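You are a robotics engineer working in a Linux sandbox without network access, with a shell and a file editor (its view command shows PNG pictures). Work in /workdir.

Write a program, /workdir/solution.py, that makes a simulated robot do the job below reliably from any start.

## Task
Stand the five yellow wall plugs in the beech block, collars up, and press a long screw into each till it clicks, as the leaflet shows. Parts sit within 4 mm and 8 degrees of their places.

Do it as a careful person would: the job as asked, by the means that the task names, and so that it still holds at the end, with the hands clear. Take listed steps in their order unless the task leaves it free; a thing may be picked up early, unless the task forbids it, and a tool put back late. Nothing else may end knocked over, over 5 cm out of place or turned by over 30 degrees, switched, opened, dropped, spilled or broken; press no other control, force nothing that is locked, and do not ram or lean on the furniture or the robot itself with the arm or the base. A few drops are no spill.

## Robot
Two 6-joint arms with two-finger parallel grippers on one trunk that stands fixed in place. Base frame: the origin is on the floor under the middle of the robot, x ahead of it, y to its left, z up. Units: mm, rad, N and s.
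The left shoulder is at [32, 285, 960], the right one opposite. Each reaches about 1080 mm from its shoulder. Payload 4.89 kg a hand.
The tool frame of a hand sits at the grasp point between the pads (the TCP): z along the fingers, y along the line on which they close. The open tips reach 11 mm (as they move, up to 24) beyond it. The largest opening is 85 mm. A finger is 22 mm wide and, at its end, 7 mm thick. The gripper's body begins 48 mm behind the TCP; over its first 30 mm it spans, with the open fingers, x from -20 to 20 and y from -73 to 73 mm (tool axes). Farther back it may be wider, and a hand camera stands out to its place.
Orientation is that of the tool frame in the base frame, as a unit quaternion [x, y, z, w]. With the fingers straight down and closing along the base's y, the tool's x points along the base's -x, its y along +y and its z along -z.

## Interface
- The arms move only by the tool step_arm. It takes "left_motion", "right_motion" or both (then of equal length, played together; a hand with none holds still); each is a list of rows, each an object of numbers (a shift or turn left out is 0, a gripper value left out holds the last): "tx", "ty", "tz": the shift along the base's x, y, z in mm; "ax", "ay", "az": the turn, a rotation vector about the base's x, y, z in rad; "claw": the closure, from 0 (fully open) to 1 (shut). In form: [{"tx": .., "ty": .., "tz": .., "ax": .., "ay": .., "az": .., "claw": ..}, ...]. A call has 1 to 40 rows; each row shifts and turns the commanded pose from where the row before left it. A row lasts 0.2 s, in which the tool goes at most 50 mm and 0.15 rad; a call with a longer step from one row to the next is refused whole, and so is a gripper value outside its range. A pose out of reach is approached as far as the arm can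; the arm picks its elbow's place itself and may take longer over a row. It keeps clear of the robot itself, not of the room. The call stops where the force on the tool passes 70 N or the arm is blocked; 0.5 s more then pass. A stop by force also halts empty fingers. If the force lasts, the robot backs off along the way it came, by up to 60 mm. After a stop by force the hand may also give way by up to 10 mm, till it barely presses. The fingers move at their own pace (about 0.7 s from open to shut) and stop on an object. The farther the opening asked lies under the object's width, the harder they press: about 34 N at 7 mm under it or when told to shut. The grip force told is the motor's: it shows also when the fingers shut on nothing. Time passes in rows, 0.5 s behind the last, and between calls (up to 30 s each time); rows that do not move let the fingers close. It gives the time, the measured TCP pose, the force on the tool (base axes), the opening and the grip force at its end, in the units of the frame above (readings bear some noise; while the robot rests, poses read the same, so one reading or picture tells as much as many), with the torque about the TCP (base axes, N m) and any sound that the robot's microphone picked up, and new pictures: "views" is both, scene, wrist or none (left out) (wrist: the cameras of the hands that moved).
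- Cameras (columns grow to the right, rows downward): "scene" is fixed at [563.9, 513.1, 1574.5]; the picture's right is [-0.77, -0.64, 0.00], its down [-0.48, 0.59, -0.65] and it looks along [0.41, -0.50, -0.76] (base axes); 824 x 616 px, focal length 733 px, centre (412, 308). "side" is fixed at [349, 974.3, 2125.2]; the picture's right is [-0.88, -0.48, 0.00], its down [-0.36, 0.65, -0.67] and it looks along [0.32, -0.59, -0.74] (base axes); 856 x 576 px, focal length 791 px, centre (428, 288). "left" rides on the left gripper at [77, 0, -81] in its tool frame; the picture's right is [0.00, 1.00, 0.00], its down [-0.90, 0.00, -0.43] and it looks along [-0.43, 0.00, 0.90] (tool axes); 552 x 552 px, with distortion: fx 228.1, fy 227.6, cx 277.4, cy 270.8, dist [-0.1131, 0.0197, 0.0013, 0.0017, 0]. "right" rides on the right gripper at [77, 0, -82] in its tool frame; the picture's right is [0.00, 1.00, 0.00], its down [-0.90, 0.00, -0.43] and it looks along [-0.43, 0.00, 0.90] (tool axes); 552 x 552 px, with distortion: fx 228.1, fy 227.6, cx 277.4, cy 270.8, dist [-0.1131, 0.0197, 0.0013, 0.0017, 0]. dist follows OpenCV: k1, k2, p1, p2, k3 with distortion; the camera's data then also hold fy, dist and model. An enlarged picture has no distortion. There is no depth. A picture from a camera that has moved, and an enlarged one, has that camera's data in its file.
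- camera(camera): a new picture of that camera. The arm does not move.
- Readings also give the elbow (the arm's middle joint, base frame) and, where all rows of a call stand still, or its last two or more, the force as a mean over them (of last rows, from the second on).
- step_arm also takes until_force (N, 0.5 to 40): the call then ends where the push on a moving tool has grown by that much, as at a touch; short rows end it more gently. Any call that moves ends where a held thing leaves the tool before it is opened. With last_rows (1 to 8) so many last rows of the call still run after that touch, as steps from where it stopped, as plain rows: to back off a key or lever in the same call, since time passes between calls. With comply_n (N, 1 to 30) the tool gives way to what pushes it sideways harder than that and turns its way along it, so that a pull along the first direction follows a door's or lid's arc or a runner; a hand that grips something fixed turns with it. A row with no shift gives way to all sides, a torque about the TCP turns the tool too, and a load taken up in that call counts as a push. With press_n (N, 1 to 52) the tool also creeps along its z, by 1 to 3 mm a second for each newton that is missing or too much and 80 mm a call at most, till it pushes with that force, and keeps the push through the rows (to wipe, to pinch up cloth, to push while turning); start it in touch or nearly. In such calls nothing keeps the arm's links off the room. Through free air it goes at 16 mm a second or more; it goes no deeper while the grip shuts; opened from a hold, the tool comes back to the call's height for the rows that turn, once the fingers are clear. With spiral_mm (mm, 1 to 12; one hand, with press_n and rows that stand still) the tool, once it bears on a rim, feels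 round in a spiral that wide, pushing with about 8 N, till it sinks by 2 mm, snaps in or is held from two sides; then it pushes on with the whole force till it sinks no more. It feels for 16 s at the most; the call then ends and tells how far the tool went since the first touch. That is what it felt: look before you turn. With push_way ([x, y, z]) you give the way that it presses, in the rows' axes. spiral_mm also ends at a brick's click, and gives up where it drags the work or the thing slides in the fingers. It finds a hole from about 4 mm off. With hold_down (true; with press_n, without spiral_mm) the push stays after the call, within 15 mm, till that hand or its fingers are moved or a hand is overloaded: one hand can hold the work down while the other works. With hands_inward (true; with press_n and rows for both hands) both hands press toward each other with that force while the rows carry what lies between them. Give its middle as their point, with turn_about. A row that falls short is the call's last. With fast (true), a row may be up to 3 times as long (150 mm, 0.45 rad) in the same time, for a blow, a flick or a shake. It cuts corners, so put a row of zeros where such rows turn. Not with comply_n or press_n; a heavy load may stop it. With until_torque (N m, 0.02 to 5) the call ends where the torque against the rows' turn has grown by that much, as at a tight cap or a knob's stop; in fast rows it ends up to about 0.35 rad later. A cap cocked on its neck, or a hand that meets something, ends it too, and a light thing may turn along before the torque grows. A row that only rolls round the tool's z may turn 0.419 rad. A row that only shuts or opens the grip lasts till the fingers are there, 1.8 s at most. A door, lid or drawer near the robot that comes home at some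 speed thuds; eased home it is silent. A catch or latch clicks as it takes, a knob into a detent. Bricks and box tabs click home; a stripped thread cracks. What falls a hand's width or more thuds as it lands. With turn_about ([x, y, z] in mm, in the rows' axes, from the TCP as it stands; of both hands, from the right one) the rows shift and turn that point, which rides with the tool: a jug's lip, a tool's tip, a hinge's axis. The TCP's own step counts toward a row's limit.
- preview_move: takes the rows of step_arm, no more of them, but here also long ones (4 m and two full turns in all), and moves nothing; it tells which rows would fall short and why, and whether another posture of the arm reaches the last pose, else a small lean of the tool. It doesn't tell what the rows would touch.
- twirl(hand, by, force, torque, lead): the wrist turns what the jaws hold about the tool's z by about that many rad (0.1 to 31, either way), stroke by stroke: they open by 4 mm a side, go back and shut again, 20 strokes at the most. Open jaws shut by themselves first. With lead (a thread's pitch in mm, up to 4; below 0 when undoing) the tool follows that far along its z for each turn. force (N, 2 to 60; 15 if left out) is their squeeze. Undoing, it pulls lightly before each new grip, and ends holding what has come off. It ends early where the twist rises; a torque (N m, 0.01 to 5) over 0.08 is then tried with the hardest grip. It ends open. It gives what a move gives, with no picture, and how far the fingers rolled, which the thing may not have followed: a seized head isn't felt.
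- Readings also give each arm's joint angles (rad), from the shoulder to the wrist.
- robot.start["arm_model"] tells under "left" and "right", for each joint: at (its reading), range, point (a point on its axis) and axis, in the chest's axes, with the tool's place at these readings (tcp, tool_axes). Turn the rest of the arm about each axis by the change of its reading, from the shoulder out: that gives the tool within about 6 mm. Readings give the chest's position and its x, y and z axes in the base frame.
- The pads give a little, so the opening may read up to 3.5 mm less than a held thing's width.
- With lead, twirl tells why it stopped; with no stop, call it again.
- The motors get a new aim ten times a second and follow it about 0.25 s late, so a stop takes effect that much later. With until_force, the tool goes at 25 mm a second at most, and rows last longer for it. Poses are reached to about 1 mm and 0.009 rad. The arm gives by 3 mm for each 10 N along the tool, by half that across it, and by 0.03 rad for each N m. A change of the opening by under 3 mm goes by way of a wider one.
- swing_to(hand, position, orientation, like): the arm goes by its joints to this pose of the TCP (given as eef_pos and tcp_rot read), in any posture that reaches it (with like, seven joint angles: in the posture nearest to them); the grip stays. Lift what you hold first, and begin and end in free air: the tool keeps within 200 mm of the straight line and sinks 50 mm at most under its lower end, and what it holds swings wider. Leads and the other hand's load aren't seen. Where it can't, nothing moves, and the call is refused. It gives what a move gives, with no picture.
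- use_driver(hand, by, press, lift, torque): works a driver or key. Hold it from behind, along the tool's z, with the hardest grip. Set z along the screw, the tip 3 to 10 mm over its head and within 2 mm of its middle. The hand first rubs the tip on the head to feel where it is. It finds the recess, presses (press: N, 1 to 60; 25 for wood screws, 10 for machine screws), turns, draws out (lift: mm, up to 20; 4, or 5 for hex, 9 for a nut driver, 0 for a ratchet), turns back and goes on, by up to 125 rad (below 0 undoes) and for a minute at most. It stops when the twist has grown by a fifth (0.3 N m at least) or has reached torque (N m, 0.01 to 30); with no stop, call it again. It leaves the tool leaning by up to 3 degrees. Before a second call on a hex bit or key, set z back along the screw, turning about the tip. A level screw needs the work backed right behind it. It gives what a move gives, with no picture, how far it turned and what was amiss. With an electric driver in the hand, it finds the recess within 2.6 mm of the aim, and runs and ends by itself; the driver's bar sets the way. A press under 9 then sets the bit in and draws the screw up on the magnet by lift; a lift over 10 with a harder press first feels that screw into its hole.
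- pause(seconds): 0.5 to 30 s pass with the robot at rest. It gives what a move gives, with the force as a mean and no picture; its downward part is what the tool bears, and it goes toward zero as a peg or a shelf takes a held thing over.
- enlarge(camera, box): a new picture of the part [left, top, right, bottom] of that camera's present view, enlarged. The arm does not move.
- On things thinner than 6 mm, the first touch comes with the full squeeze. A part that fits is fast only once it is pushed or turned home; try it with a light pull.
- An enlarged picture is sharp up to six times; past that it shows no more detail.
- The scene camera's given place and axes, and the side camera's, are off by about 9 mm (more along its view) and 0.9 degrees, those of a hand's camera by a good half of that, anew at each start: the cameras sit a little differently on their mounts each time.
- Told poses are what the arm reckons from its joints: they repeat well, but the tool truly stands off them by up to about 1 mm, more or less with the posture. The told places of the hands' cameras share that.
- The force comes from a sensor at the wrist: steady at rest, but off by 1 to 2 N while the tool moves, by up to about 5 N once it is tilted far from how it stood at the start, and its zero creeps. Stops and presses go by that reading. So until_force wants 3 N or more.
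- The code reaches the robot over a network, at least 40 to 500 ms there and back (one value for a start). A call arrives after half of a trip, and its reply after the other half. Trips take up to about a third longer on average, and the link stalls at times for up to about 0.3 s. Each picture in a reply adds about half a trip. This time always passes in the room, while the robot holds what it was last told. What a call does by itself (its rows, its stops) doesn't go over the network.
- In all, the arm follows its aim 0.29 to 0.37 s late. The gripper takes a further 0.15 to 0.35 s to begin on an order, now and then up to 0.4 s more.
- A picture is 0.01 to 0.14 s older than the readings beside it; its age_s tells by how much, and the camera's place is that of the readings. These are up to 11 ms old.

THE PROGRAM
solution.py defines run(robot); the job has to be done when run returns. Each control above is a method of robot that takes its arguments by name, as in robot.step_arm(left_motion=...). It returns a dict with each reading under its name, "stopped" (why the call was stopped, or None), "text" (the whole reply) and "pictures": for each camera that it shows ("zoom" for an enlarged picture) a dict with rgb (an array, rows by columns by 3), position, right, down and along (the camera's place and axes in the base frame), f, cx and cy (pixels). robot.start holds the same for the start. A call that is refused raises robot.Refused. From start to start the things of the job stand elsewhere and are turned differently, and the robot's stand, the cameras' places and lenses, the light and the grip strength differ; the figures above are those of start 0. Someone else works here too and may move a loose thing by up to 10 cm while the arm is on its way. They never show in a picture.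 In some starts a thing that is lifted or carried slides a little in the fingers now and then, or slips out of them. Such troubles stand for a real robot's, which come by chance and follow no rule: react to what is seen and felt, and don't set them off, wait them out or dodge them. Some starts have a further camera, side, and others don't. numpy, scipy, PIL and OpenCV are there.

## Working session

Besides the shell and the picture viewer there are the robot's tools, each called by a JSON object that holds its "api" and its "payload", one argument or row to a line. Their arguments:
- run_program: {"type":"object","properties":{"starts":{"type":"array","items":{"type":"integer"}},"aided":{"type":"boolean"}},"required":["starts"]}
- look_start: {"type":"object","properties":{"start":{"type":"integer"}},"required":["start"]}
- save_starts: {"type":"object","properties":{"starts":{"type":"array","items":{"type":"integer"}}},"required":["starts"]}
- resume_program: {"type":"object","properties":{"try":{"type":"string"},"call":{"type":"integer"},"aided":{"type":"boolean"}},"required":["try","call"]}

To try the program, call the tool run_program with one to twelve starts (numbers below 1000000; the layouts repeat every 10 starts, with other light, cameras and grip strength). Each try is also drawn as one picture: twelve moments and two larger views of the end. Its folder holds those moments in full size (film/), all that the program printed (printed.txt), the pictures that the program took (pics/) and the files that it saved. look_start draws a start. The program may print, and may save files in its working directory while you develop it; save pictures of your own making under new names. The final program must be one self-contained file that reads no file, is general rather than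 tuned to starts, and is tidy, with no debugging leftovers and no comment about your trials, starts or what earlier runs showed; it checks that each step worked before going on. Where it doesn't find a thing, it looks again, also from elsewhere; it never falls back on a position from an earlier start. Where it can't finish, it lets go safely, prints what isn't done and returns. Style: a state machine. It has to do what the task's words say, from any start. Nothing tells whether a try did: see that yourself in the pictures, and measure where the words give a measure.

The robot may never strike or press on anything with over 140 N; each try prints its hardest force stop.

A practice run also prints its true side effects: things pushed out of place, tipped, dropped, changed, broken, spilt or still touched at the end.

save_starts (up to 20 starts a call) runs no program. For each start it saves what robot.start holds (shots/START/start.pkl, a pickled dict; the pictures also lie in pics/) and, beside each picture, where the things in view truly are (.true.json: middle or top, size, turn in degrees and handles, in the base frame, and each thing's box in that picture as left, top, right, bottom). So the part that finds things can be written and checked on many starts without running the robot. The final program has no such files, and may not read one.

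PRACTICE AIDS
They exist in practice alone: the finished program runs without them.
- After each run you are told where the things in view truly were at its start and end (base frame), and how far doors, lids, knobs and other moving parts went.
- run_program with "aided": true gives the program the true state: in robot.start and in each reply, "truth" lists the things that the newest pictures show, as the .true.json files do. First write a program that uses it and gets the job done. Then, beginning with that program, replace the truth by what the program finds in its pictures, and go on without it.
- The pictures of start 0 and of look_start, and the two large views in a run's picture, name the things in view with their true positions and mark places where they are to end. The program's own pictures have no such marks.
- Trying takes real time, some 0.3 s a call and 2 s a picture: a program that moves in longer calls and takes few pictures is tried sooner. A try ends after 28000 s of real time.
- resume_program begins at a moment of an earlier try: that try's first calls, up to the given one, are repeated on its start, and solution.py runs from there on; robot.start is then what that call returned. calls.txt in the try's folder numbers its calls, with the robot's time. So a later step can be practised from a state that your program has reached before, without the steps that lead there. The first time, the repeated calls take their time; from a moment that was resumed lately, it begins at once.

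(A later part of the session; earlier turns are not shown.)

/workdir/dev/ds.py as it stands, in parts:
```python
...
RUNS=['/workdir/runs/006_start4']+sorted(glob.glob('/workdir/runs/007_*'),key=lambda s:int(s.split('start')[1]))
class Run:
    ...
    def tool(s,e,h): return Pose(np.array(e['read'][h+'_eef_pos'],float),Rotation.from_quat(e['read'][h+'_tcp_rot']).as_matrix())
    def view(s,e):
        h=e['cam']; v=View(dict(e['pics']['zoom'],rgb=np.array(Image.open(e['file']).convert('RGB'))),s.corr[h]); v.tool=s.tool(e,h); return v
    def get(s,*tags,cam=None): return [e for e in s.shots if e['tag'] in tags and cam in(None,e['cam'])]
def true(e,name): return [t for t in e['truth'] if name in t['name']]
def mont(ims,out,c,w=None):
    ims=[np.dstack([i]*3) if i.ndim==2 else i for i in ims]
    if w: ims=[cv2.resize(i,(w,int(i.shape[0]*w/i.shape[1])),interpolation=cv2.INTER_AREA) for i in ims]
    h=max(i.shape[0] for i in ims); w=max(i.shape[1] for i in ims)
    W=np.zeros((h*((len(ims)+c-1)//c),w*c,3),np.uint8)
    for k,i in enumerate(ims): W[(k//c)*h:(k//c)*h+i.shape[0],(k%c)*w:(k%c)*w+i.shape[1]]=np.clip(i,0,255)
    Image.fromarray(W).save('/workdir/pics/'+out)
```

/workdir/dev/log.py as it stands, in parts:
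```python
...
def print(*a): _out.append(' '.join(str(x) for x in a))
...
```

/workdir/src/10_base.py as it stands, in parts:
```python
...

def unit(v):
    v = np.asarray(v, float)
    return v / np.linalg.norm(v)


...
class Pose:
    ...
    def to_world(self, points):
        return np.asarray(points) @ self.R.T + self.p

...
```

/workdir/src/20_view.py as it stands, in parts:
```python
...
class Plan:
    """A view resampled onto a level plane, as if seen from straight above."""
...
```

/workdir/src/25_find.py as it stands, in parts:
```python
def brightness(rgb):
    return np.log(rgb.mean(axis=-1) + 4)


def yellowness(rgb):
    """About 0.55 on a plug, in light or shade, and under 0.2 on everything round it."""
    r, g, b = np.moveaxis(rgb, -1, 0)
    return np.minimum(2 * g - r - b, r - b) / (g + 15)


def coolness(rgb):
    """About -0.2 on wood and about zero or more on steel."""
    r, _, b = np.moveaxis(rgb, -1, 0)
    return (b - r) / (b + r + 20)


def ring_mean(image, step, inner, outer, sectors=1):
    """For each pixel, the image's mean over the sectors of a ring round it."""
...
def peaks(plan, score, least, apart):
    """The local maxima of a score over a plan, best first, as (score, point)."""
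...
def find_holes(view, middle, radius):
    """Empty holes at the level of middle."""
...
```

View /workdir/start0/pics/000_scene.png

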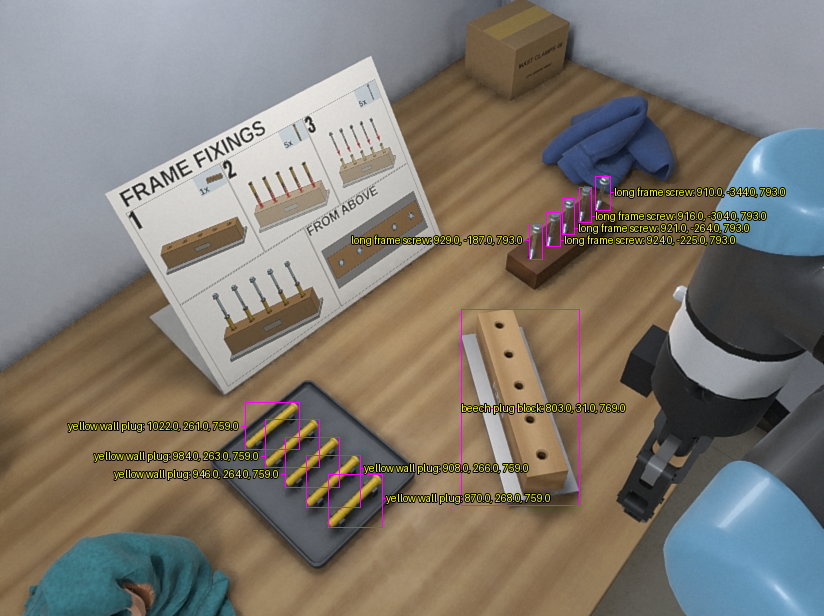

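```bash
cd /workdir/dev && cat > v3.py <<'E'
from ds import *
r=Run(RUNS[1])
ims=[r.view(e).rgb for e in r.get('survey')]+[r.view(e).rgb for e in r.get('plug_pre')[:2]+r.get('plugs_top')]
mont(ims,'a.png',4,w=440)
print([ (e['cam'],e['tag']) for e in r.get('survey')])
print(r.start.keys())
print(r.get('survey')[0]['truth'])
E
python v3.py
```

```text
[('right', 'survey'), ('left', 'survey'), ('left', 'survey'), ('left', 'survey'), ('right', 'survey')]
dict_keys(['stopped', 'text', 'time_s', 'left_eef_pos', 'left_tcp_rot', 'left_wrist_force', 'left_torque', 'left_grip_width', 'left_grasp_force', 'left_joint angles', 'left_elbow', 'right_eef_pos', 'right_tcp_rot', 'right_wrist_force', 'right_torque', 'right_grip_width', 'right_grasp_force', 'right_joint angles', 'right_elbow', 'chest position', 'chest axes', 'truth', 'arm_model', 'pictures'])
[{'name': 'beech plug block', 'centre': [815.0, 102.0, 769.0], 'size': [260.0, 90.0, 58.0], 'yaw': -145.0, 'tilt': 0, 'foot_top_z': [740.0, 798.0]}, {'name': 'yellow wall plug', 'centre': [869.0, 360.0, 759.0], 'size': [14.0, 13.0, 80.0], 'yaw': -1.0, 'tilt': 90, 'foot_top_z': [751.0, 767.0]}, {'name': 'yellow wall plug', 'centre': [907.0, 360.0, 759.0], 'size': [14.0, 13.0, 80.0], 'yaw': -1.0, 'tilt': 90, 'foot_top_z': [751.0, 767.0]}, {'name': 'yellow wall plug', 'centre': [945.0, 360.0, 759.0], 'size': [14.0, 13.0, 80.0], 'yaw': -1.0, 'tilt': 90, 'foot_top_z': [751.0, 767.0]}, {'name': 'yellow wall plug', 'centre': [983.0, 360.0, 759.0], 'size': [14.0, 13.0, 80.0], 'yaw': -1.0, 'tilt': 90, 'foot_top_z': [751.0, 767.0]}, {'name': 'yellow wall plug', 'centre': [1021.0, 360.0, 759.0], 'size': [14.0, 13.0, 80.0], 'yaw': -1.0, 'tilt': 90, 'foot_top_z': [751.0, 767.0]}, {'name': 'long frame screw', 'centre': [894.0, -98.0, 793.0], 'size':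 [15.0, 15.0, 93.0], 'yaw': -97.0, 'tilt': 2, 'foot_top_z': [746.0, 839.0]}, {'name': 'long frame screw', 'centre': [888.0, -136.0, 793.0], 'size': [15.0, 15.0, 93.0], 'yaw': -74.0, 'tilt': 1, 'foot_top_z': [746.0, 839.0]}, {'name': 'long frame screw', 'centre': [885.0, -175.0, 793.0], 'size': [15.0, 15.0, 93.0], 'yaw': -51.0, 'tilt': 1, 'foot_top_z': [746.0, 839.0]}, {'name': 'long frame screw', 'centre': [880.0, -215.0, 793.0], 'size': [15.0, 15.0, 93.0], 'yaw': -28.0, 'tilt': 1, 'foot_top_z': [746.0, 839.0]}, {'name': 'long frame screw', 'centre': [873.0, -255.0, 793.0], 'size': [15.0, 15.0, 93.0], 'yaw': -5.0, 'tilt': 2, 'foot_top_z': [746.0, 839.0]}, {'name': 'brown screw stand', 'centre': [884.0, -176.0, 758.0], 'size': [200.0, 60.0, 36.0], 'yaw': -97.0, 'tilt': 0, 'foot_top_z': [740.0, 776.0]}, {'name': 'blue shorts', 'centre': [982.0, -409.0, 772.0], 'corners': [[1061.0, -319.0, 743.0], [925.0, -321.0, 745.0], [911.0, -485.0, 755.0], [1087.0, -458.0, 753.0]], 'top_z': 855.0, 'own_corners': [[946.0, -448.0, 741.0], [1062.0, -422.0, 741.0], [1016.0, -374.0, 744.0], [984.0, -351.0, 741.0]], 'lies_open': 0.23, 'neck': [1011.0, -305.0, 760.0]}]
```

View /workdir/pics/a.png

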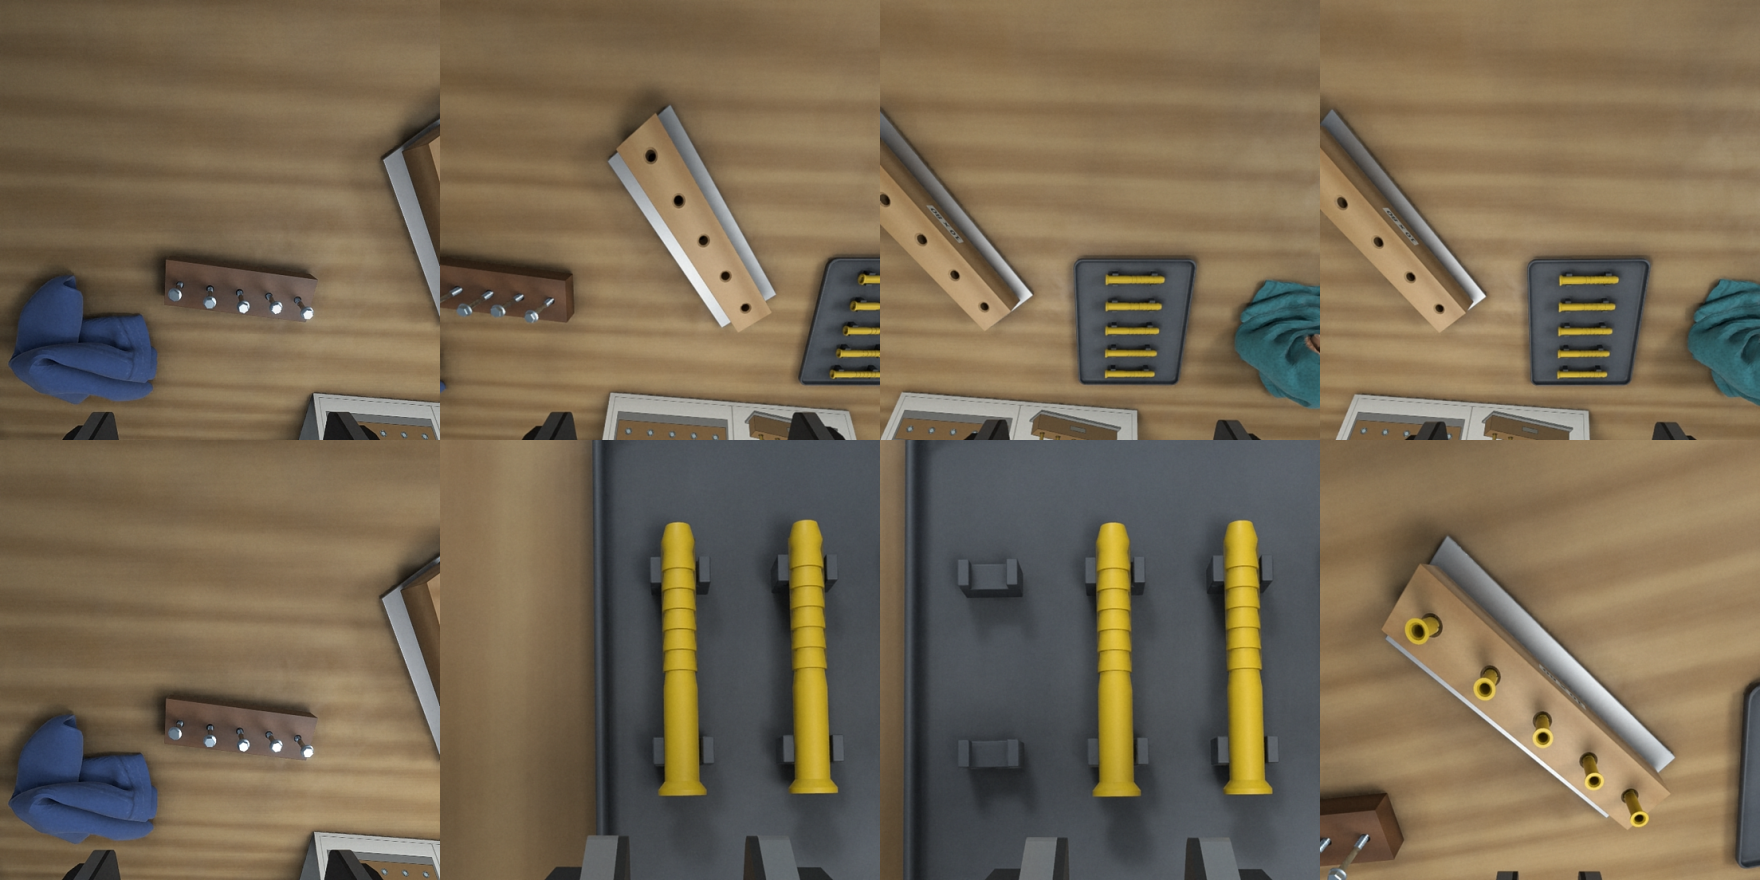

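```bash
cd /workdir/dev && cat > v3.py <<'E'
from ds import *
r=Run(RUNS[1])
ims=[r.view(r.get(t)[2 if t!='final' else 0]).rgb for t in 'plug_gripped plug_lifted plug_hover plug_low plug_done screw_pre screw_near screw_lifted screw_hover screw_low screw_done final'.split()]
mont(ims,'a.png',4,w=440)
E
python v3.py
```

```text
(no output)
```

View /workdir/pics/a.png

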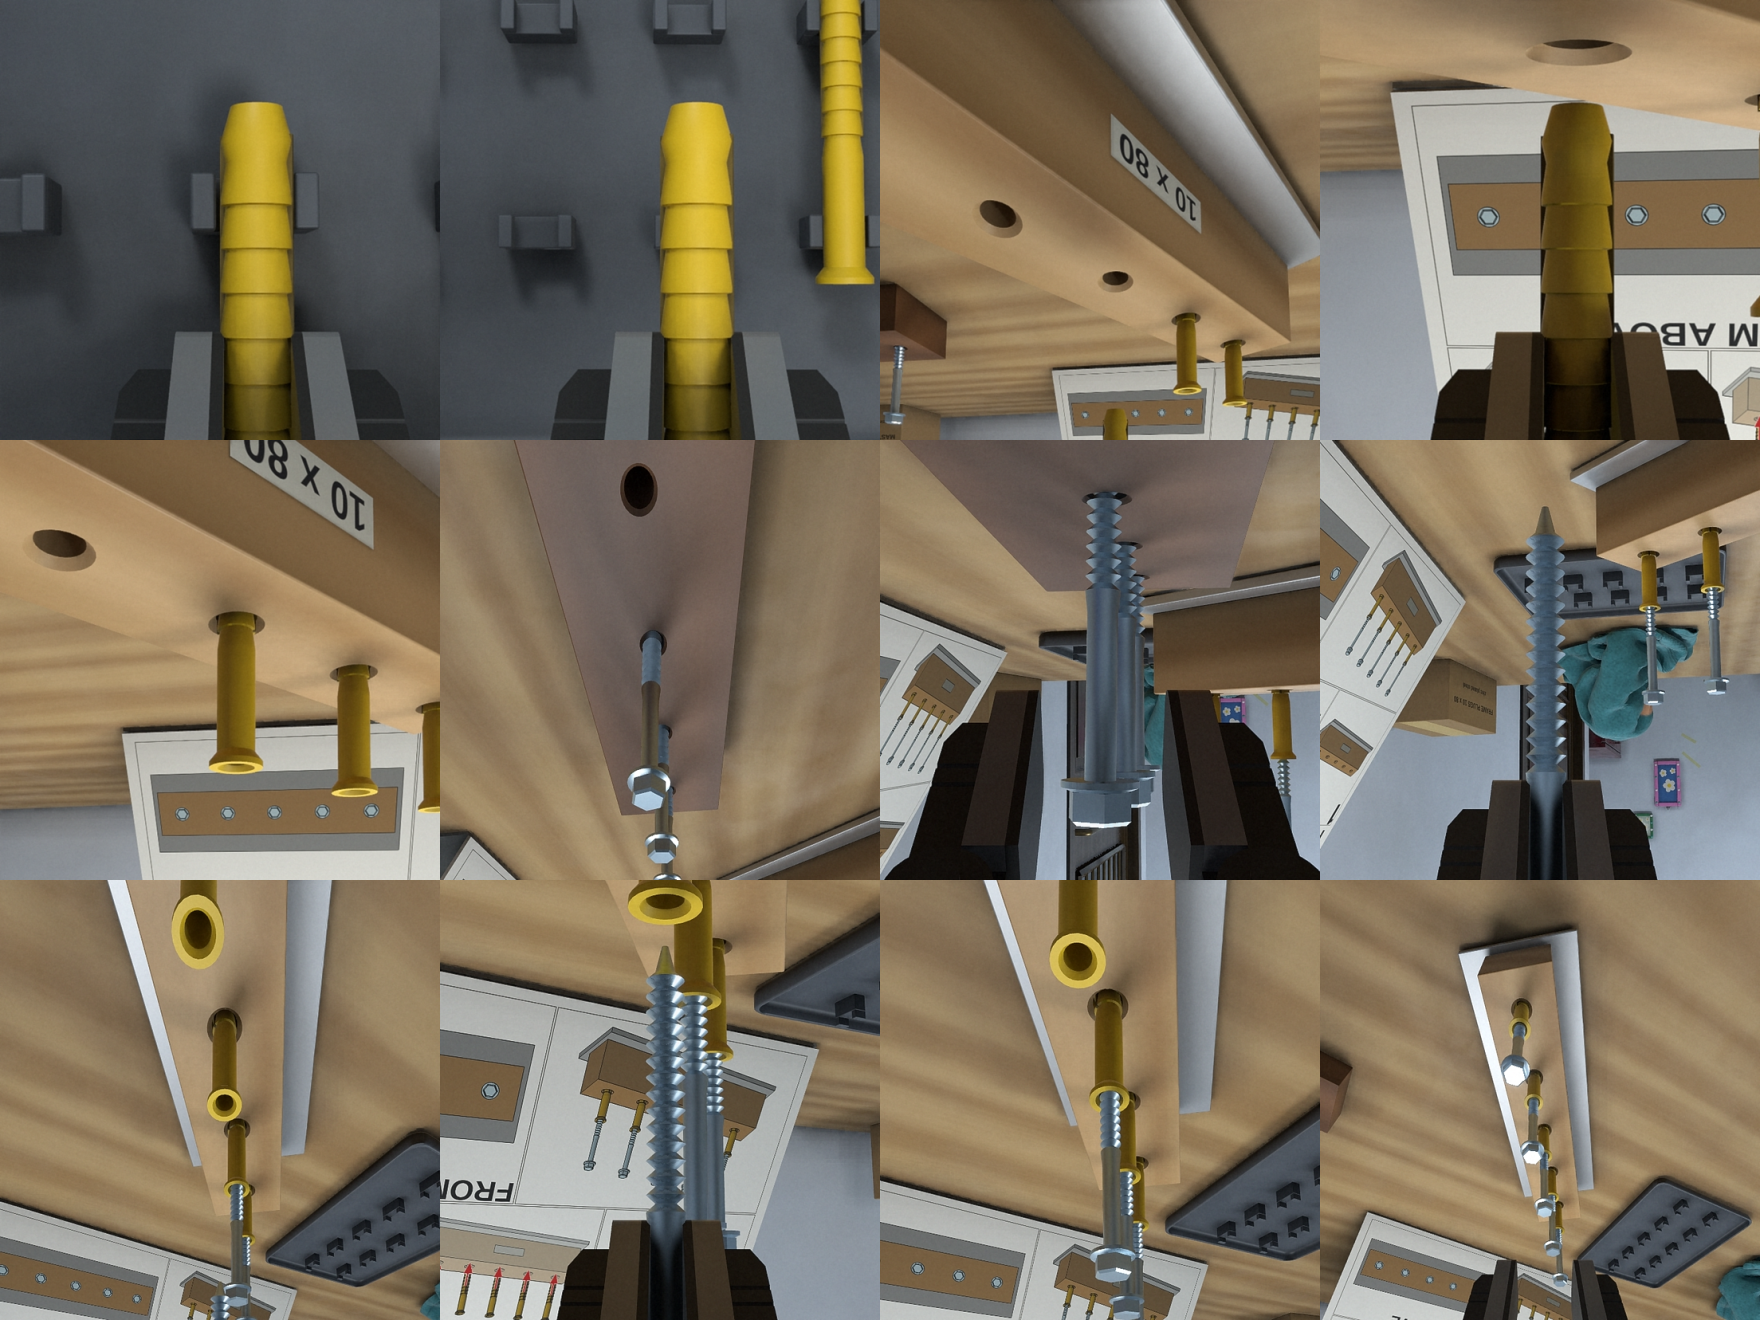

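```bash
cd /workdir/dev && cat > v4.py <<'E'
from ds import *
ims=[]
for p in RUNS:
    r=Run(p)
    for tag,k,j in (('survey',0,0),('survey',0,3),('screw_pre',0,0),('screw_pre',2,0),('screw_pre',4,0)):
        e=r.get(tag,cam='right')[k]; v=r.view(e)
        ts=sorted([t for t in true(e,'frame screw') if t['centre'][2]<800 and t['tilt']<10],key=lambda t:t['centre'][1])
        c=np.array(ts[j]['centre'][:2]+[839.]); ims.append(Plan(v,c,22,0.3).rgb*1.3)
    for tag,k in (('plugs_top',0),('screw_hover',0),('screw_hover',3),('plug_done',2)):
        e=r.get(tag)[k]; v=r.view(e); h=e['cam']
        ts=[t for t in true(e,'plug') if t['tilt']<10 and 'block' not in t['name']]
        tip=v.tool.to_world([0,0,24]); t=min(ts,key=lambda t:np.linalg.norm(np.array(t['centre'])[:2]-tip[:2]))
        ims.append(Plan(v,np.array(t['centre'][:2]+[836.]),22,0.3).rgb*1.3)
    for tag,k in (('screw_done',1),('final',0)):
        e=r.get(tag)[k]; v=r.view(e)
        ts=[t for t in true(e,'frame screw') if t['centre'][2]>850]
        tip=v.tool.to_world([0,0,24]); t=min(ts,key=lambda t:np.linalg.norm(np.array(t['centre'])[:2]-tip[:2]))
        ims.append(Plan(v,np.array(t['centre'][:2]+[900.]),22,0.3).rgb*1.3)
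mont(ims,'a.png',11)
print(r.start['arm_model']['left']['range'])
E
python v4.py
```

```text
[[-2.96706, 2.96706], [-1.65806, 1.95477], [0.0, 0.0], [0.03491, 2.86234], [-1.15192, 4.76475], [-2.96706, 2.96706], [-3.05433, 3.05433]]
```

View /workdir/pics/a.png

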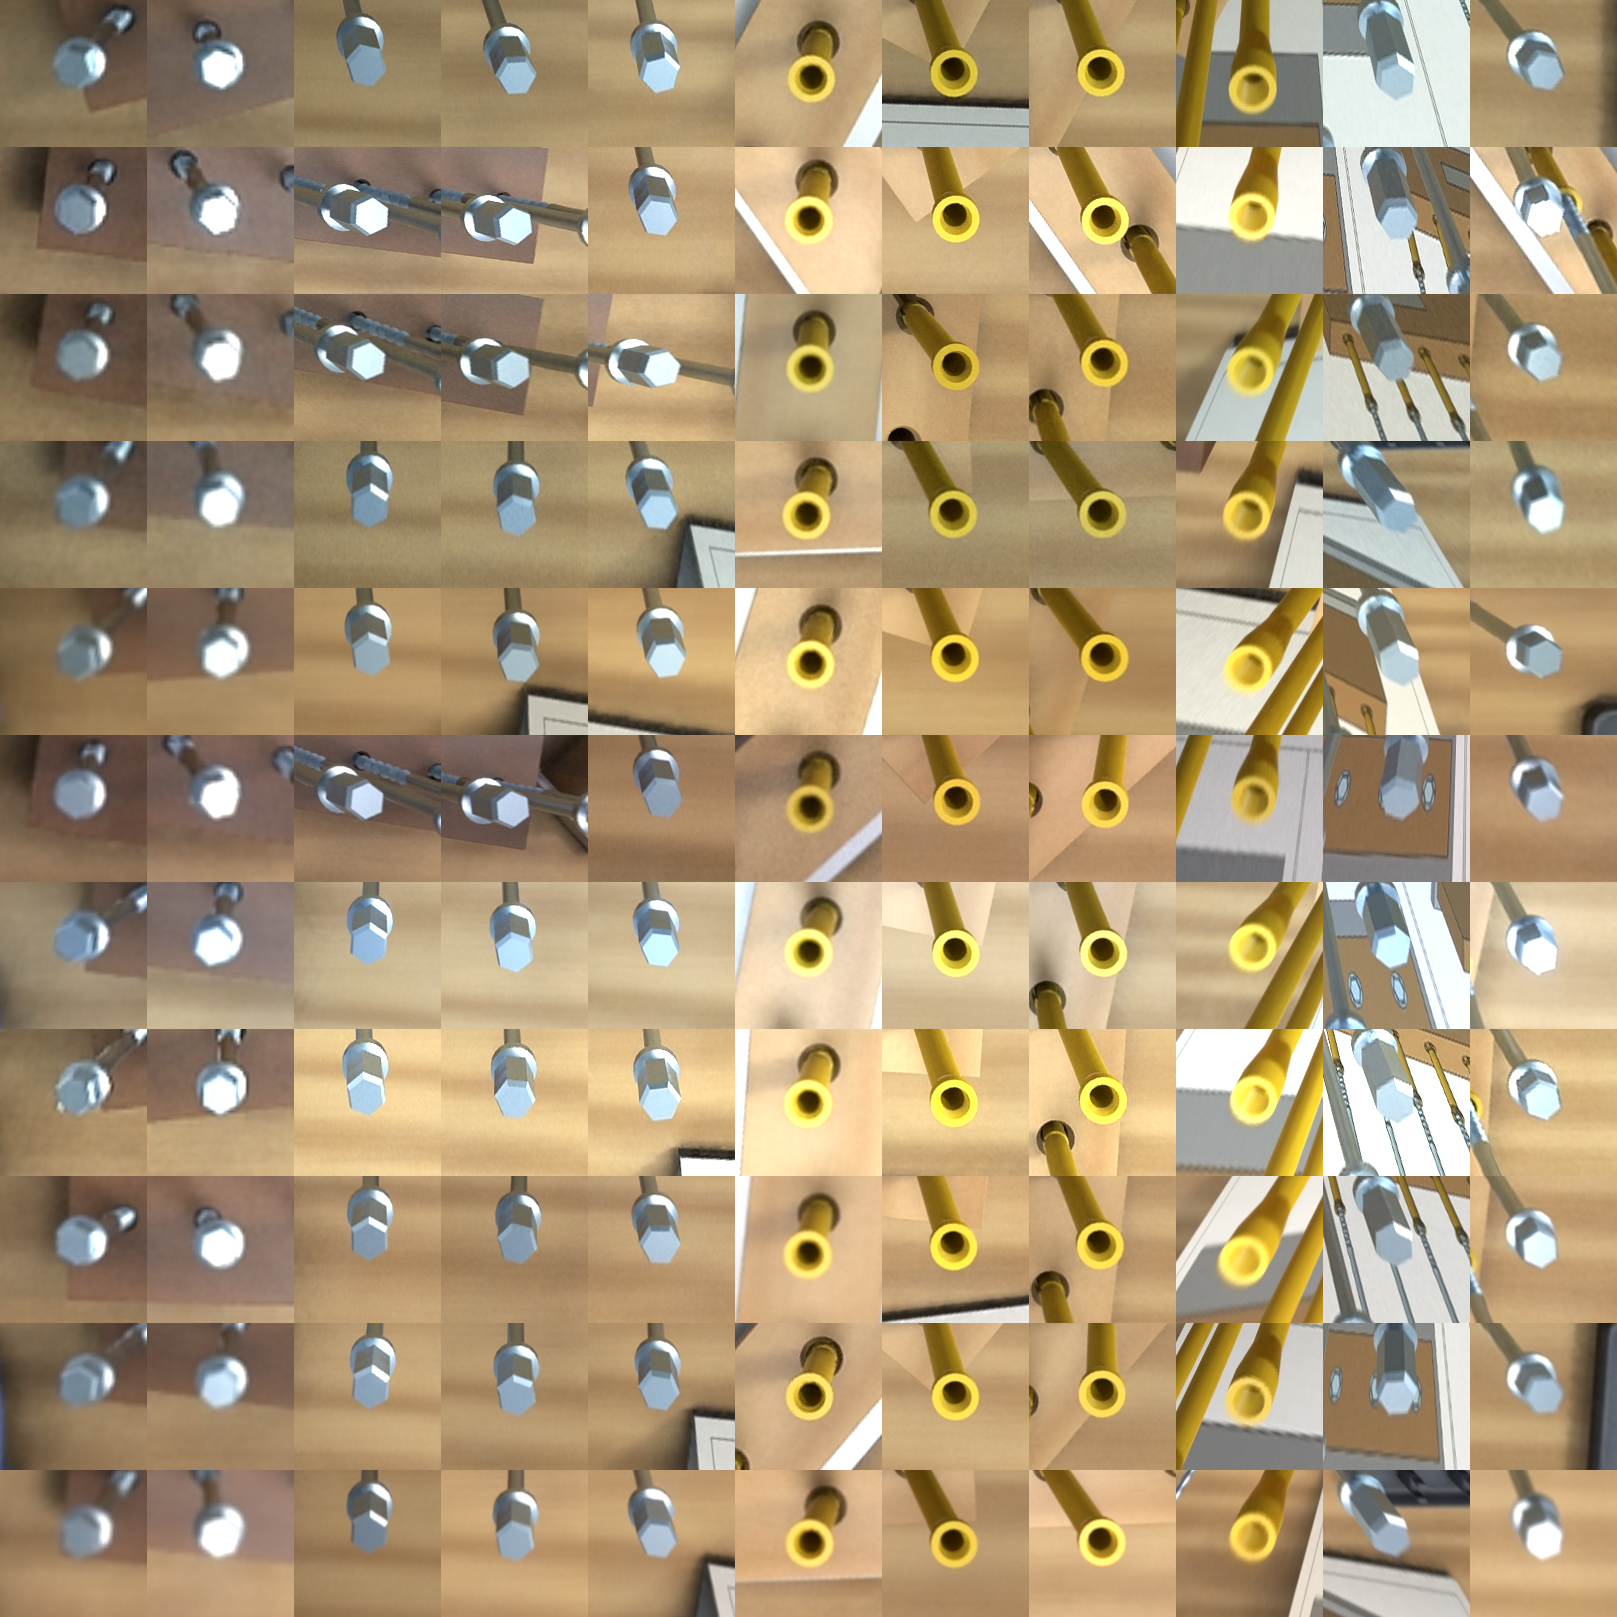

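```bash
cd /workdir && python - <<'E'
import re
s=open('src/10_base.py').read()
s=s.replace('''def unit(v):
    v = np.asarray(v, float)
    return v / np.linalg.norm(v)
''','''def unit(v):
    return np.asarray(v, float) / np.linalg.norm(v, axis=-1, keepdims=True)
''')
open('src/10_base.py','w').write(s)
E
cat > src/27_parts.py <<'E'


def find_collars(view, middle, radius, step=0.6):
    """Open collars at the level of middle: a lit yellow ring round a darker mouth."""
    plan = Plan(view, middle, radius, step)
    glow = np.clip(yellowness(plan.rgb), 0, 1) * plan.rgb[..., 1]
    ring = ring_mean(glow, step, 5.2, 6.6, 8)
    around = np.median(ring_mean(glow, step, 7.6, 9.5, 8), axis=0)
    mouth = ring_mean(glow, step, 0, 4.5)
    score = (ring.min(axis=0) + ring.mean(axis=0) - around - mouth) / (2 * ring.mean(axis=0) + 60)
    return peaks(plan, score, 0.1, 8)


def find_heads(view, middle, radius, step=0.7):
    """Screw heads at the level of middle: an even disc of steel with warmer things round it."""
    plan = Plan(view, middle, radius, step)
    cool, light = coolness(plan.rgb), brightness(plan.rgb)
    core, level = ring_mean(cool, step, 0, 4.5), ring_mean(light, step, 0, 4.5)
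    mottle = np.sqrt(np.maximum(ring_mean(light ** 2, step, 0, 4.5) - level ** 2, 0))
    around = np.sort(ring_mean(cool, step, 8, 12, 8), axis=0)[4]
    score = np.where((core > -0.08) & (level > np.median(light) - 0.3), core - around - 0.5 * mottle, 0)
    return peaks(plan, score, 0.03, 10)
E
cd dev && cat > d1.py <<'E'
from ds import *
import time
def ev(label,fn,tags,name,sel,z,rad,near=False):
    good=[];bad=[];miss=0;t0=time.process_time();n=0
    for p in RUNS:
        r=Run(p)
        for e in r.get(*tags):
            v=r.view(e); ts=[np.array(t['centre'][:2]+[z]) for t in true(e,name) if sel(t)]
            if not ts: continue
            if near:
                tip=v.tool.to_world([0,0,24]); ts=[min(ts,key=lambda t:np.linalg.norm((t-tip)[:2]))]
            c=np.mean(ts,axis=0); f=fn(v,c,rad); n+=1
            for t in ts:
                m=[(s,q) for s,q in f if np.linalg.norm(q-t)<5]
                if m: good.append((m[0][0],*(m[0][1]-t)[:2]))
                else: miss+=1
            bad+=[(round(s,2),r.name,e['n'],q[:2].round()) for s,q in f if min(np.linalg.norm(q-t) for t in ts)>=5]
    g=np.array(good); bad.sort(key=lambda b:-b[0])
    print(label,'n',len(g),'miss',miss,'score',np.percentile(g[:,0],[0,5,50]),'err mean',g[:,1:].mean(0),'sd',g[:,1:].std(0),'max',np.abs(g[:,1:]).max(0),'t %.2f'%((time.process_time()-t0)/n)); print('    false',len(bad),bad[:4])
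stand=lambda t:t['centre'][2]<800 and t['tilt']<10
ev('head survey',find_heads,['survey'],'frame screw',stand,839.,220)
ev('head pre',find_heads,['screw_pre'],'frame screw',stand,839.,20,True)
ev('head final',find_heads,['final'],'frame screw',lambda t:850<t['centre'][2]<860,900.,140)
inb=lambda t:t['tilt']<10 and 790<t['centre'][2]<800
ev('collar top',find_collars,['plugs_top'],'wall plug',inb,836.,140)
ev('collar hover',find_collars,['screw_hover'],'wall plug',inb,836.,20,True)
ev('collar low',find_collars,['screw_low'],'wall plug',inb,836.,20,True)
ev('collar done',find_collars,['plug_done'],'wall plug',inb,836.,20,True)
ev('collar screwed',find_collars,['final'],'wall plug',inb,836.,140)
ev('hole hover',lambda v,c,r:[(1,q) for q in find_holes(v,c,r)],['calib'],'block',lambda t:1,798.,20)
E
python d1.py
```

```text
head survey n 127 miss 148 score [0.06 0.07 0.24] err mean [-0.95  0.  ] sd [1.44 1.08] max [4.73 2.81] t 0.32
    false 388 [(np.float32(0.26), '3', 16, array([744., -84.])), (np.float32(0.26), '7', 3, array([ 995., -375.])), (np.float32(0.26), '7', 120, array([ 995., -375.])), (np.float32(0.26), '8', 3, array([ 996., -372.]))]
head pre n 61 miss 0 score [0.09 0.13 0.31] err mean [-0.64  0.17] sd [1.14 0.78] max [2.98 1.92] t 0.03
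    false 12 [(np.float32(0.08), '6', 141, array([ 877., -189.])), (np.float32(0.07), '1', 141, array([ 872., -235.])), (np.float32(0.07), '2', 122, array([ 866., -265.])), (np.float32(0.07), '6', 122, array([ 867., -255.]))]
head final n 46 miss 7 score [0.03 0.08 0.27] err mean [-0.42 -0.17] sd [0.95 0.73] max [2.65 1.72] t 0.15
    false 180 [(np.float32(0.22), '2', 221, array([875., 108.])), (np.float32(0.21), '1', 217, array([778., 115.])), (np.float32(0.21), '2', 221, array([827.,  71.])), (np.float32(0.21), '3', 219, array([666.,  27.]))]
collar top n 54 miss 0 score [0.4  0.41 0.45] err mean [0.12 0.14] sd [0.73 0.55] max [1.47 1.44] t 0.33
    false 62 [(np.float32(0.13), '1', 117, array([774.,  85.])), (np.float32(0.13), '6', 117, array([905.,  31.])), (np.float32(0.12), '3', 117, array([775., -64.])), (np.float32(0.12), '3', 117, array([ 762., -102.]))]
collar hover n 55 miss 0 score [0.45 0.47 0.52] err mean [-0.55  0.05] sd [0.56 0.45] max [2.12 0.92] t 0.03
    false 54 [(np.float32(0.13), '4', 131, array([989.,  18.])), (np.float32(0.13), '7', 169, array([806., -48.])), (np.float32(0.13), '9', 209, array([793., 103.])), (np.float32(0.12), '6', 131, array([915.,  23.]))]
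collar low n 46 miss 8 score [0.14 0.28 0.43] err mean [-0.59  0.03] sd [1.01 0.58] max [2.33 1.54] t 0.04
    false 36 [(np.float32(0.17), '8', 134, array([965.,  44.])), (np.float32(0.17), '8', 134, array([956.,  65.])), (np.float32(0.16), '4', 134, array([973.,  29.])), (np.float32(0.16), '4', 153, array([947.,  44.]))]
collar done n 50 miss 4 score [0.12 0.14 0.26] err mean [-0.52  0.56] sd [2.26 0.9 ] max [4.42 2.42] t 0.03
    false 85 [(np.float32(0.32), '4', 47, array([983.,  20.])), (np.float32(0.18), '2', 64, array([894., 144.])), (np.float32(0.17), '8', 81, array([855.,  53.])), (np.float32(0.16), '2', 64, array([877., 149.]))]
collar screwed n 49 miss 5 score [0.11 0.12 0.17] err mean [-0.64 -0.16] sd [0.83 0.7 ] max [3.02 2.23] t 0.32
    false 2 [(np.float32(0.1), '2', 221, array([939., 109.])), (np.float32(0.1), '5', 213, array([820.,  73.]))]
hole hover n 110 miss 0 score [1. 1. 1.] err mean [-0.    0.32] sd [0.72 0.41] max [1.9  1.36] t 0.03
    false 0 []
```

```bash
cd /workdir/dev && cat > d2.py <<'E'
exec(open('d1.py').read().split("stand=lambda")[0].replace("r.get(*tags)","r.get(*tags,cam='right')"))
stand=lambda t:t['centre'][2]<800 and t['tilt']<10
def mk(k,ri,ro,mw,lv):
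  def f(view, middle, radius, step=0.7):
    plan = Plan(view, middle, radius, step)
    cool, light = coolness(plan.rgb), brightness(plan.rgb)
    core, level = ring_mean(cool, step, 0, 4.5), ring_mean(light, step, 0, 4.5)
    mottle = np.sqrt(np.maximum(ring_mean(light ** 2, step, 0, 4.5) - level ** 2, 0))
    around = np.sort(ring_mean(cool, step, ri, ro, 8), axis=0)[k]
    score = np.where((core > -0.08) &(core<0.22)& (level > np.median(light) - lv), core - around - mw * mottle, 0)
    return peaks(plan, score, 0.03, 10)
  return f
for a in ((5,8,12,.3,.2),(6,9,14,.3,.2),(6,10,16,.2,.2)):
    print(a); f=mk(*a)
    ev('head survey',f,['survey'],'frame screw',stand,839.,220)
    ev('head pre',f,['screw_pre'],'frame screw',stand,839.,20,True)
    ev('head final',f,['final'],'frame screw',lambda t:850<t['centre'][2]<860,900.,140)
E
python d2.py | sed 's/np.float32//g; s/array//g'
```

```text
(5, 8, 12, 0.3, 0.2)
head survey n 108 miss 2 score [0.05 0.06 0.19] err mean [-1.4   0.48] sd [1.35 1.23] max [4.25 3.15] t 0.32
    false 175 [((0.22), '5', 3, ([1074., -206.])), ((0.22), '5', 120, ([1074., -206.])), ((0.22), '5', 120, ([1080., -174.])), ((0.22), '6', 120, ([1083., -107.]))]
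head pre n 61 miss 0 score [0.08 0.12 0.28] err mean [-0.7  -0.02] sd [1.11 0.93] max [2.95 1.99] t 0.03
    false 9 [((0.08), '6', 141, ([ 877., -192.])), ((0.08), '6', 141, ([ 873., -216.])), ((0.08), '13', 179, ([ 922., -150.])), ((0.06), '6', 122, ([ 868., -231.]))]
head final n 43 miss 10 score [0.03 0.08 0.23] err mean [-0.73 -0.04] sd [1.17 1.32] max [3.78 2.67] t 0.16
    false 149 [((0.23), '2', 221, ([875., 108.])), ((0.22), '1', 217, ([778., 115.])), ((0.22), '8', 217, ([981., 112.])), ((0.22), '8', 217, ([975.,  94.]))]
(6, 9, 14, 0.3, 0.2)
head survey n 103 miss 7 score [0.03 0.07 0.19] err mean [-1.48  0.4 ] sd [1.37 1.41] max [4.42 3.74] t 0.33
    false 160 [((0.27), '7', 120, ([ 885., -345.])), ((0.26), '3', 3, ([ 903., -288.])), ((0.26), '7', 3, ([ 885., -345.])), ((0.26), '10', 3, ([ 905., -342.]))]
head pre n 61 miss 0 score [0.03 0.08 0.18] err mean [-1.82  0.2 ] sd [1.77 1.38] max [4.85 3.94] t 0.03
    false 4 [((0.05), '6', 141, ([ 875., -216.])), ((0.04), '7', 179, ([ 887., -217.])), ((0.04), '13', 179, ([ 918., -150.])), ((0.03), '1', 141, ([ 870., -235.]))]
head final n 42 miss 11 score [0.04 0.07 0.2 ] err mean [-1.03 -0.41] sd [1.3  1.03] max [4.7  2.36] t 0.15
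    false 120 [((0.24), '2', 221, ([874., 109.])), ((0.21), '5', 213, ([969., -71.])), ((0.2), '4', 217, ([962., -13.])), ((0.2), '6', 217, ([957., -33.]))]
(6, 10, 16, 0.2, 0.2)
head survey n 107 miss 3 score [0.05 0.09 0.21] err mean [-1.42  0.37] sd [1.43 1.33] max [4.92 3.53] t 0.34
    false 158 [((0.3), '7', 120, ([ 885., -346.])), ((0.28), '10', 3, ([ 905., -342.])), ((0.28), '10', 120, ([ 904., -342.])), ((0.25), '7', 3, ([1091.,  -62.]))]
head pre n 59 miss 2 score [0.08 0.12 0.23] err mean [-2.04  0.12] sd [1.67 1.31] max [4.54 3.6 ] t 0.03
    false 8 [((0.22), '8', 122, ([ 919., -337.])), ((0.15), '3', 200, ([ 920., -134.])), ((0.08), '13', 179, ([ 917., -150.])), ((0.05), '1', 141, ([ 870., -235.]))]
head final n 42 miss 11 score [0.03 0.06 0.26] err mean [-1.32 -0.54] sd [1.23 1.11] max [4.36 3.77] t 0.16
    false 139 [((0.25), '2', 221, ([875., 108.])), ((0.23), '5', 213, ([969., -71.])), ((0.23), '9', 219, ([996., -37.])), ((0.22), '4', 217, ([962., -13.]))]
```

```bash
cd /workdir/dev && cat > d2.py <<'E'
exec(open('d1.py').read().split("stand=lambda")[0].replace("r.get(*tags)","r.get(*tags,cam='right')"))
stand=lambda t:t['centre'][2]<800 and t['tilt']<10
def mk(k,ri,ro,mw,rc):
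  def f(view, middle, radius, step=0.7):
    plan = Plan(view, middle, radius, step)
    blue = np.log(plan.rgb[...,2]+10); cool=coolness(plan.rgb)
    blue = blue + 1.0*np.clip(cool,-0.3,0.05)
    core = ring_mean(blue, step, 0, rc)
    mottle = np.sqrt(np.maximum(ring_mean(blue ** 2, step, 0, rc) - core ** 2, 0))
    around = np.sort(ring_mean(blue, step, ri, ro, 8), axis=0)
    c=ring_mean(cool,step,0,rc)
    score = np.where((c > -0.08)&(c<0.22), core - around[k:k+2].mean(0) - mw * mottle, 0)
    return peaks(plan, score, 0.1, 10)
  return f
for a in ((4,8,12,1.,4.8),(5,8,12,1.,4.8),(4,7,11,1.,5.5)):
    print(a); f=mk(*a)
    ev('head survey',f,['survey'],'frame screw',stand,839.,220)
    ev('head pre',f,['screw_pre'],'frame screw',stand,839.,20,True)
    ev('head final',f,['final'],'frame screw',lambda t:850<t['centre'][2]<860,900.,140)
E
python d2.py | sed 's/np.float32//g; s/array//g'
```

```text
(4, 8, 12, 1.0, 4.8)
head survey n 104 miss 6 score [0.51 0.6  0.98] err mean [-1.29  0.68] sd [1.3  1.52] max [4.43 4.15] t 0.30
    false 320 [((0.93), '2', 120, ([1068.,  -66.])), ((0.87), '3', 3, ([ 802., -138.])), ((0.87), '7', 3, ([ 892., -122.])), ((0.86), '3', 120, ([ 802., -138.]))]
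head pre n 61 miss 0 score [0.52 0.55 0.74] err mean [-0.87  0.25] sd [1.18 0.81] max [3.36 2.01] t 0.03
    false 8 [((0.48), '3', 200, ([ 937., -120.])), ((0.46), '5', 179, ([ 936., -226.])), ((0.45), '3', 198, ([ 934., -114.])), ((0.45), '5', 160, ([ 940., -248.]))]
head final n 47 miss 6 score [0.26 0.4  0.67] err mean [-0.61 -0.09] sd [0.95 0.91] max [3.18 3.21] t 0.16
    false 295 [((1.0), '1', 217, ([954., 150.])), ((1.0), '8', 217, ([975.,  93.])), ((0.99), '5', 213, ([766.,  11.])), ((0.99), '8', 217, ([981., 112.]))]
(5, 8, 12, 1.0, 4.8)
head survey n 108 miss 2 score [0.5  0.54 0.94] err mean [-1.33  0.97] sd [1.28 1.59] max [4.01 4.13] t 0.32
    false 203 [((0.79), '2', 120, ([1068.,  -67.])), ((0.69), '2', 3, ([1069.,  -67.])), ((0.6), '10', 120, ([ 905., -340.])), ((0.6), '13', 3, ([ 904., -285.]))]
head pre n 61 miss 0 score [0.46 0.49 0.69] err mean [-0.81  0.29] sd [1.14 0.81] max [2.97 2.06] t 0.03
    false 6 [((0.32), '7', 179, ([ 889., -218.])), ((0.14), '3', 198, ([ 934., -114.])), ((0.14), '3', 200, ([ 938., -119.])), ((0.14), '5', 179, ([ 937., -226.]))]
head final n 47 miss 6 score [0.15 0.28 0.54] err mean [-0.44 -0.15] sd [0.94 1.03] max [2.67 3.32] t 0.15
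    false 165 [((0.76), '5', 213, ([835., -11.])), ((0.73), '8', 217, ([981., 112.])), ((0.71), '2', 221, ([696.,  84.])), ((0.69), '4', 217, ([857., -13.]))]
(4, 7, 11, 1.0, 5.5)
head survey n 106 miss 4 score [0.4  0.46 0.78] err mean [-1.42  0.78] sd [1.29 1.47] max [4.55 4.39] t 0.31
    false 240 [((0.83), '2', 120, ([1068.,  -66.])), ((0.76), '2', 3, ([1068.,  -66.])), ((0.67), '3', 3, ([ 802., -139.])), ((0.66), '3', 120, ([ 803., -139.]))]
head pre n 61 miss 0 score [0.41 0.46 0.6 ] err mean [-1.11  0.16] sd [1.22 0.89] max [3.62 2.18] t 0.03
    false 7 [((0.32), '3', 200, ([ 937., -119.])), ((0.29), '7', 179, ([ 890., -218.])), ((0.25), '3', 198, ([ 935., -114.])), ((0.24), '5', 160, ([ 940., -248.]))]
head final n 47 miss 6 score [0.18 0.31 0.51] err mean [-0.66 -0.18] sd [0.94 0.81] max [2.99 1.67] t 0.15
    false 188 [((0.84), '8', 217, ([975.,  93.])), ((0.82), '9', 219, ([870.,  22.])), ((0.81), '5', 213, ([987.,   8.])), ((0.8), '8', 217, ([982., 113.]))]
```

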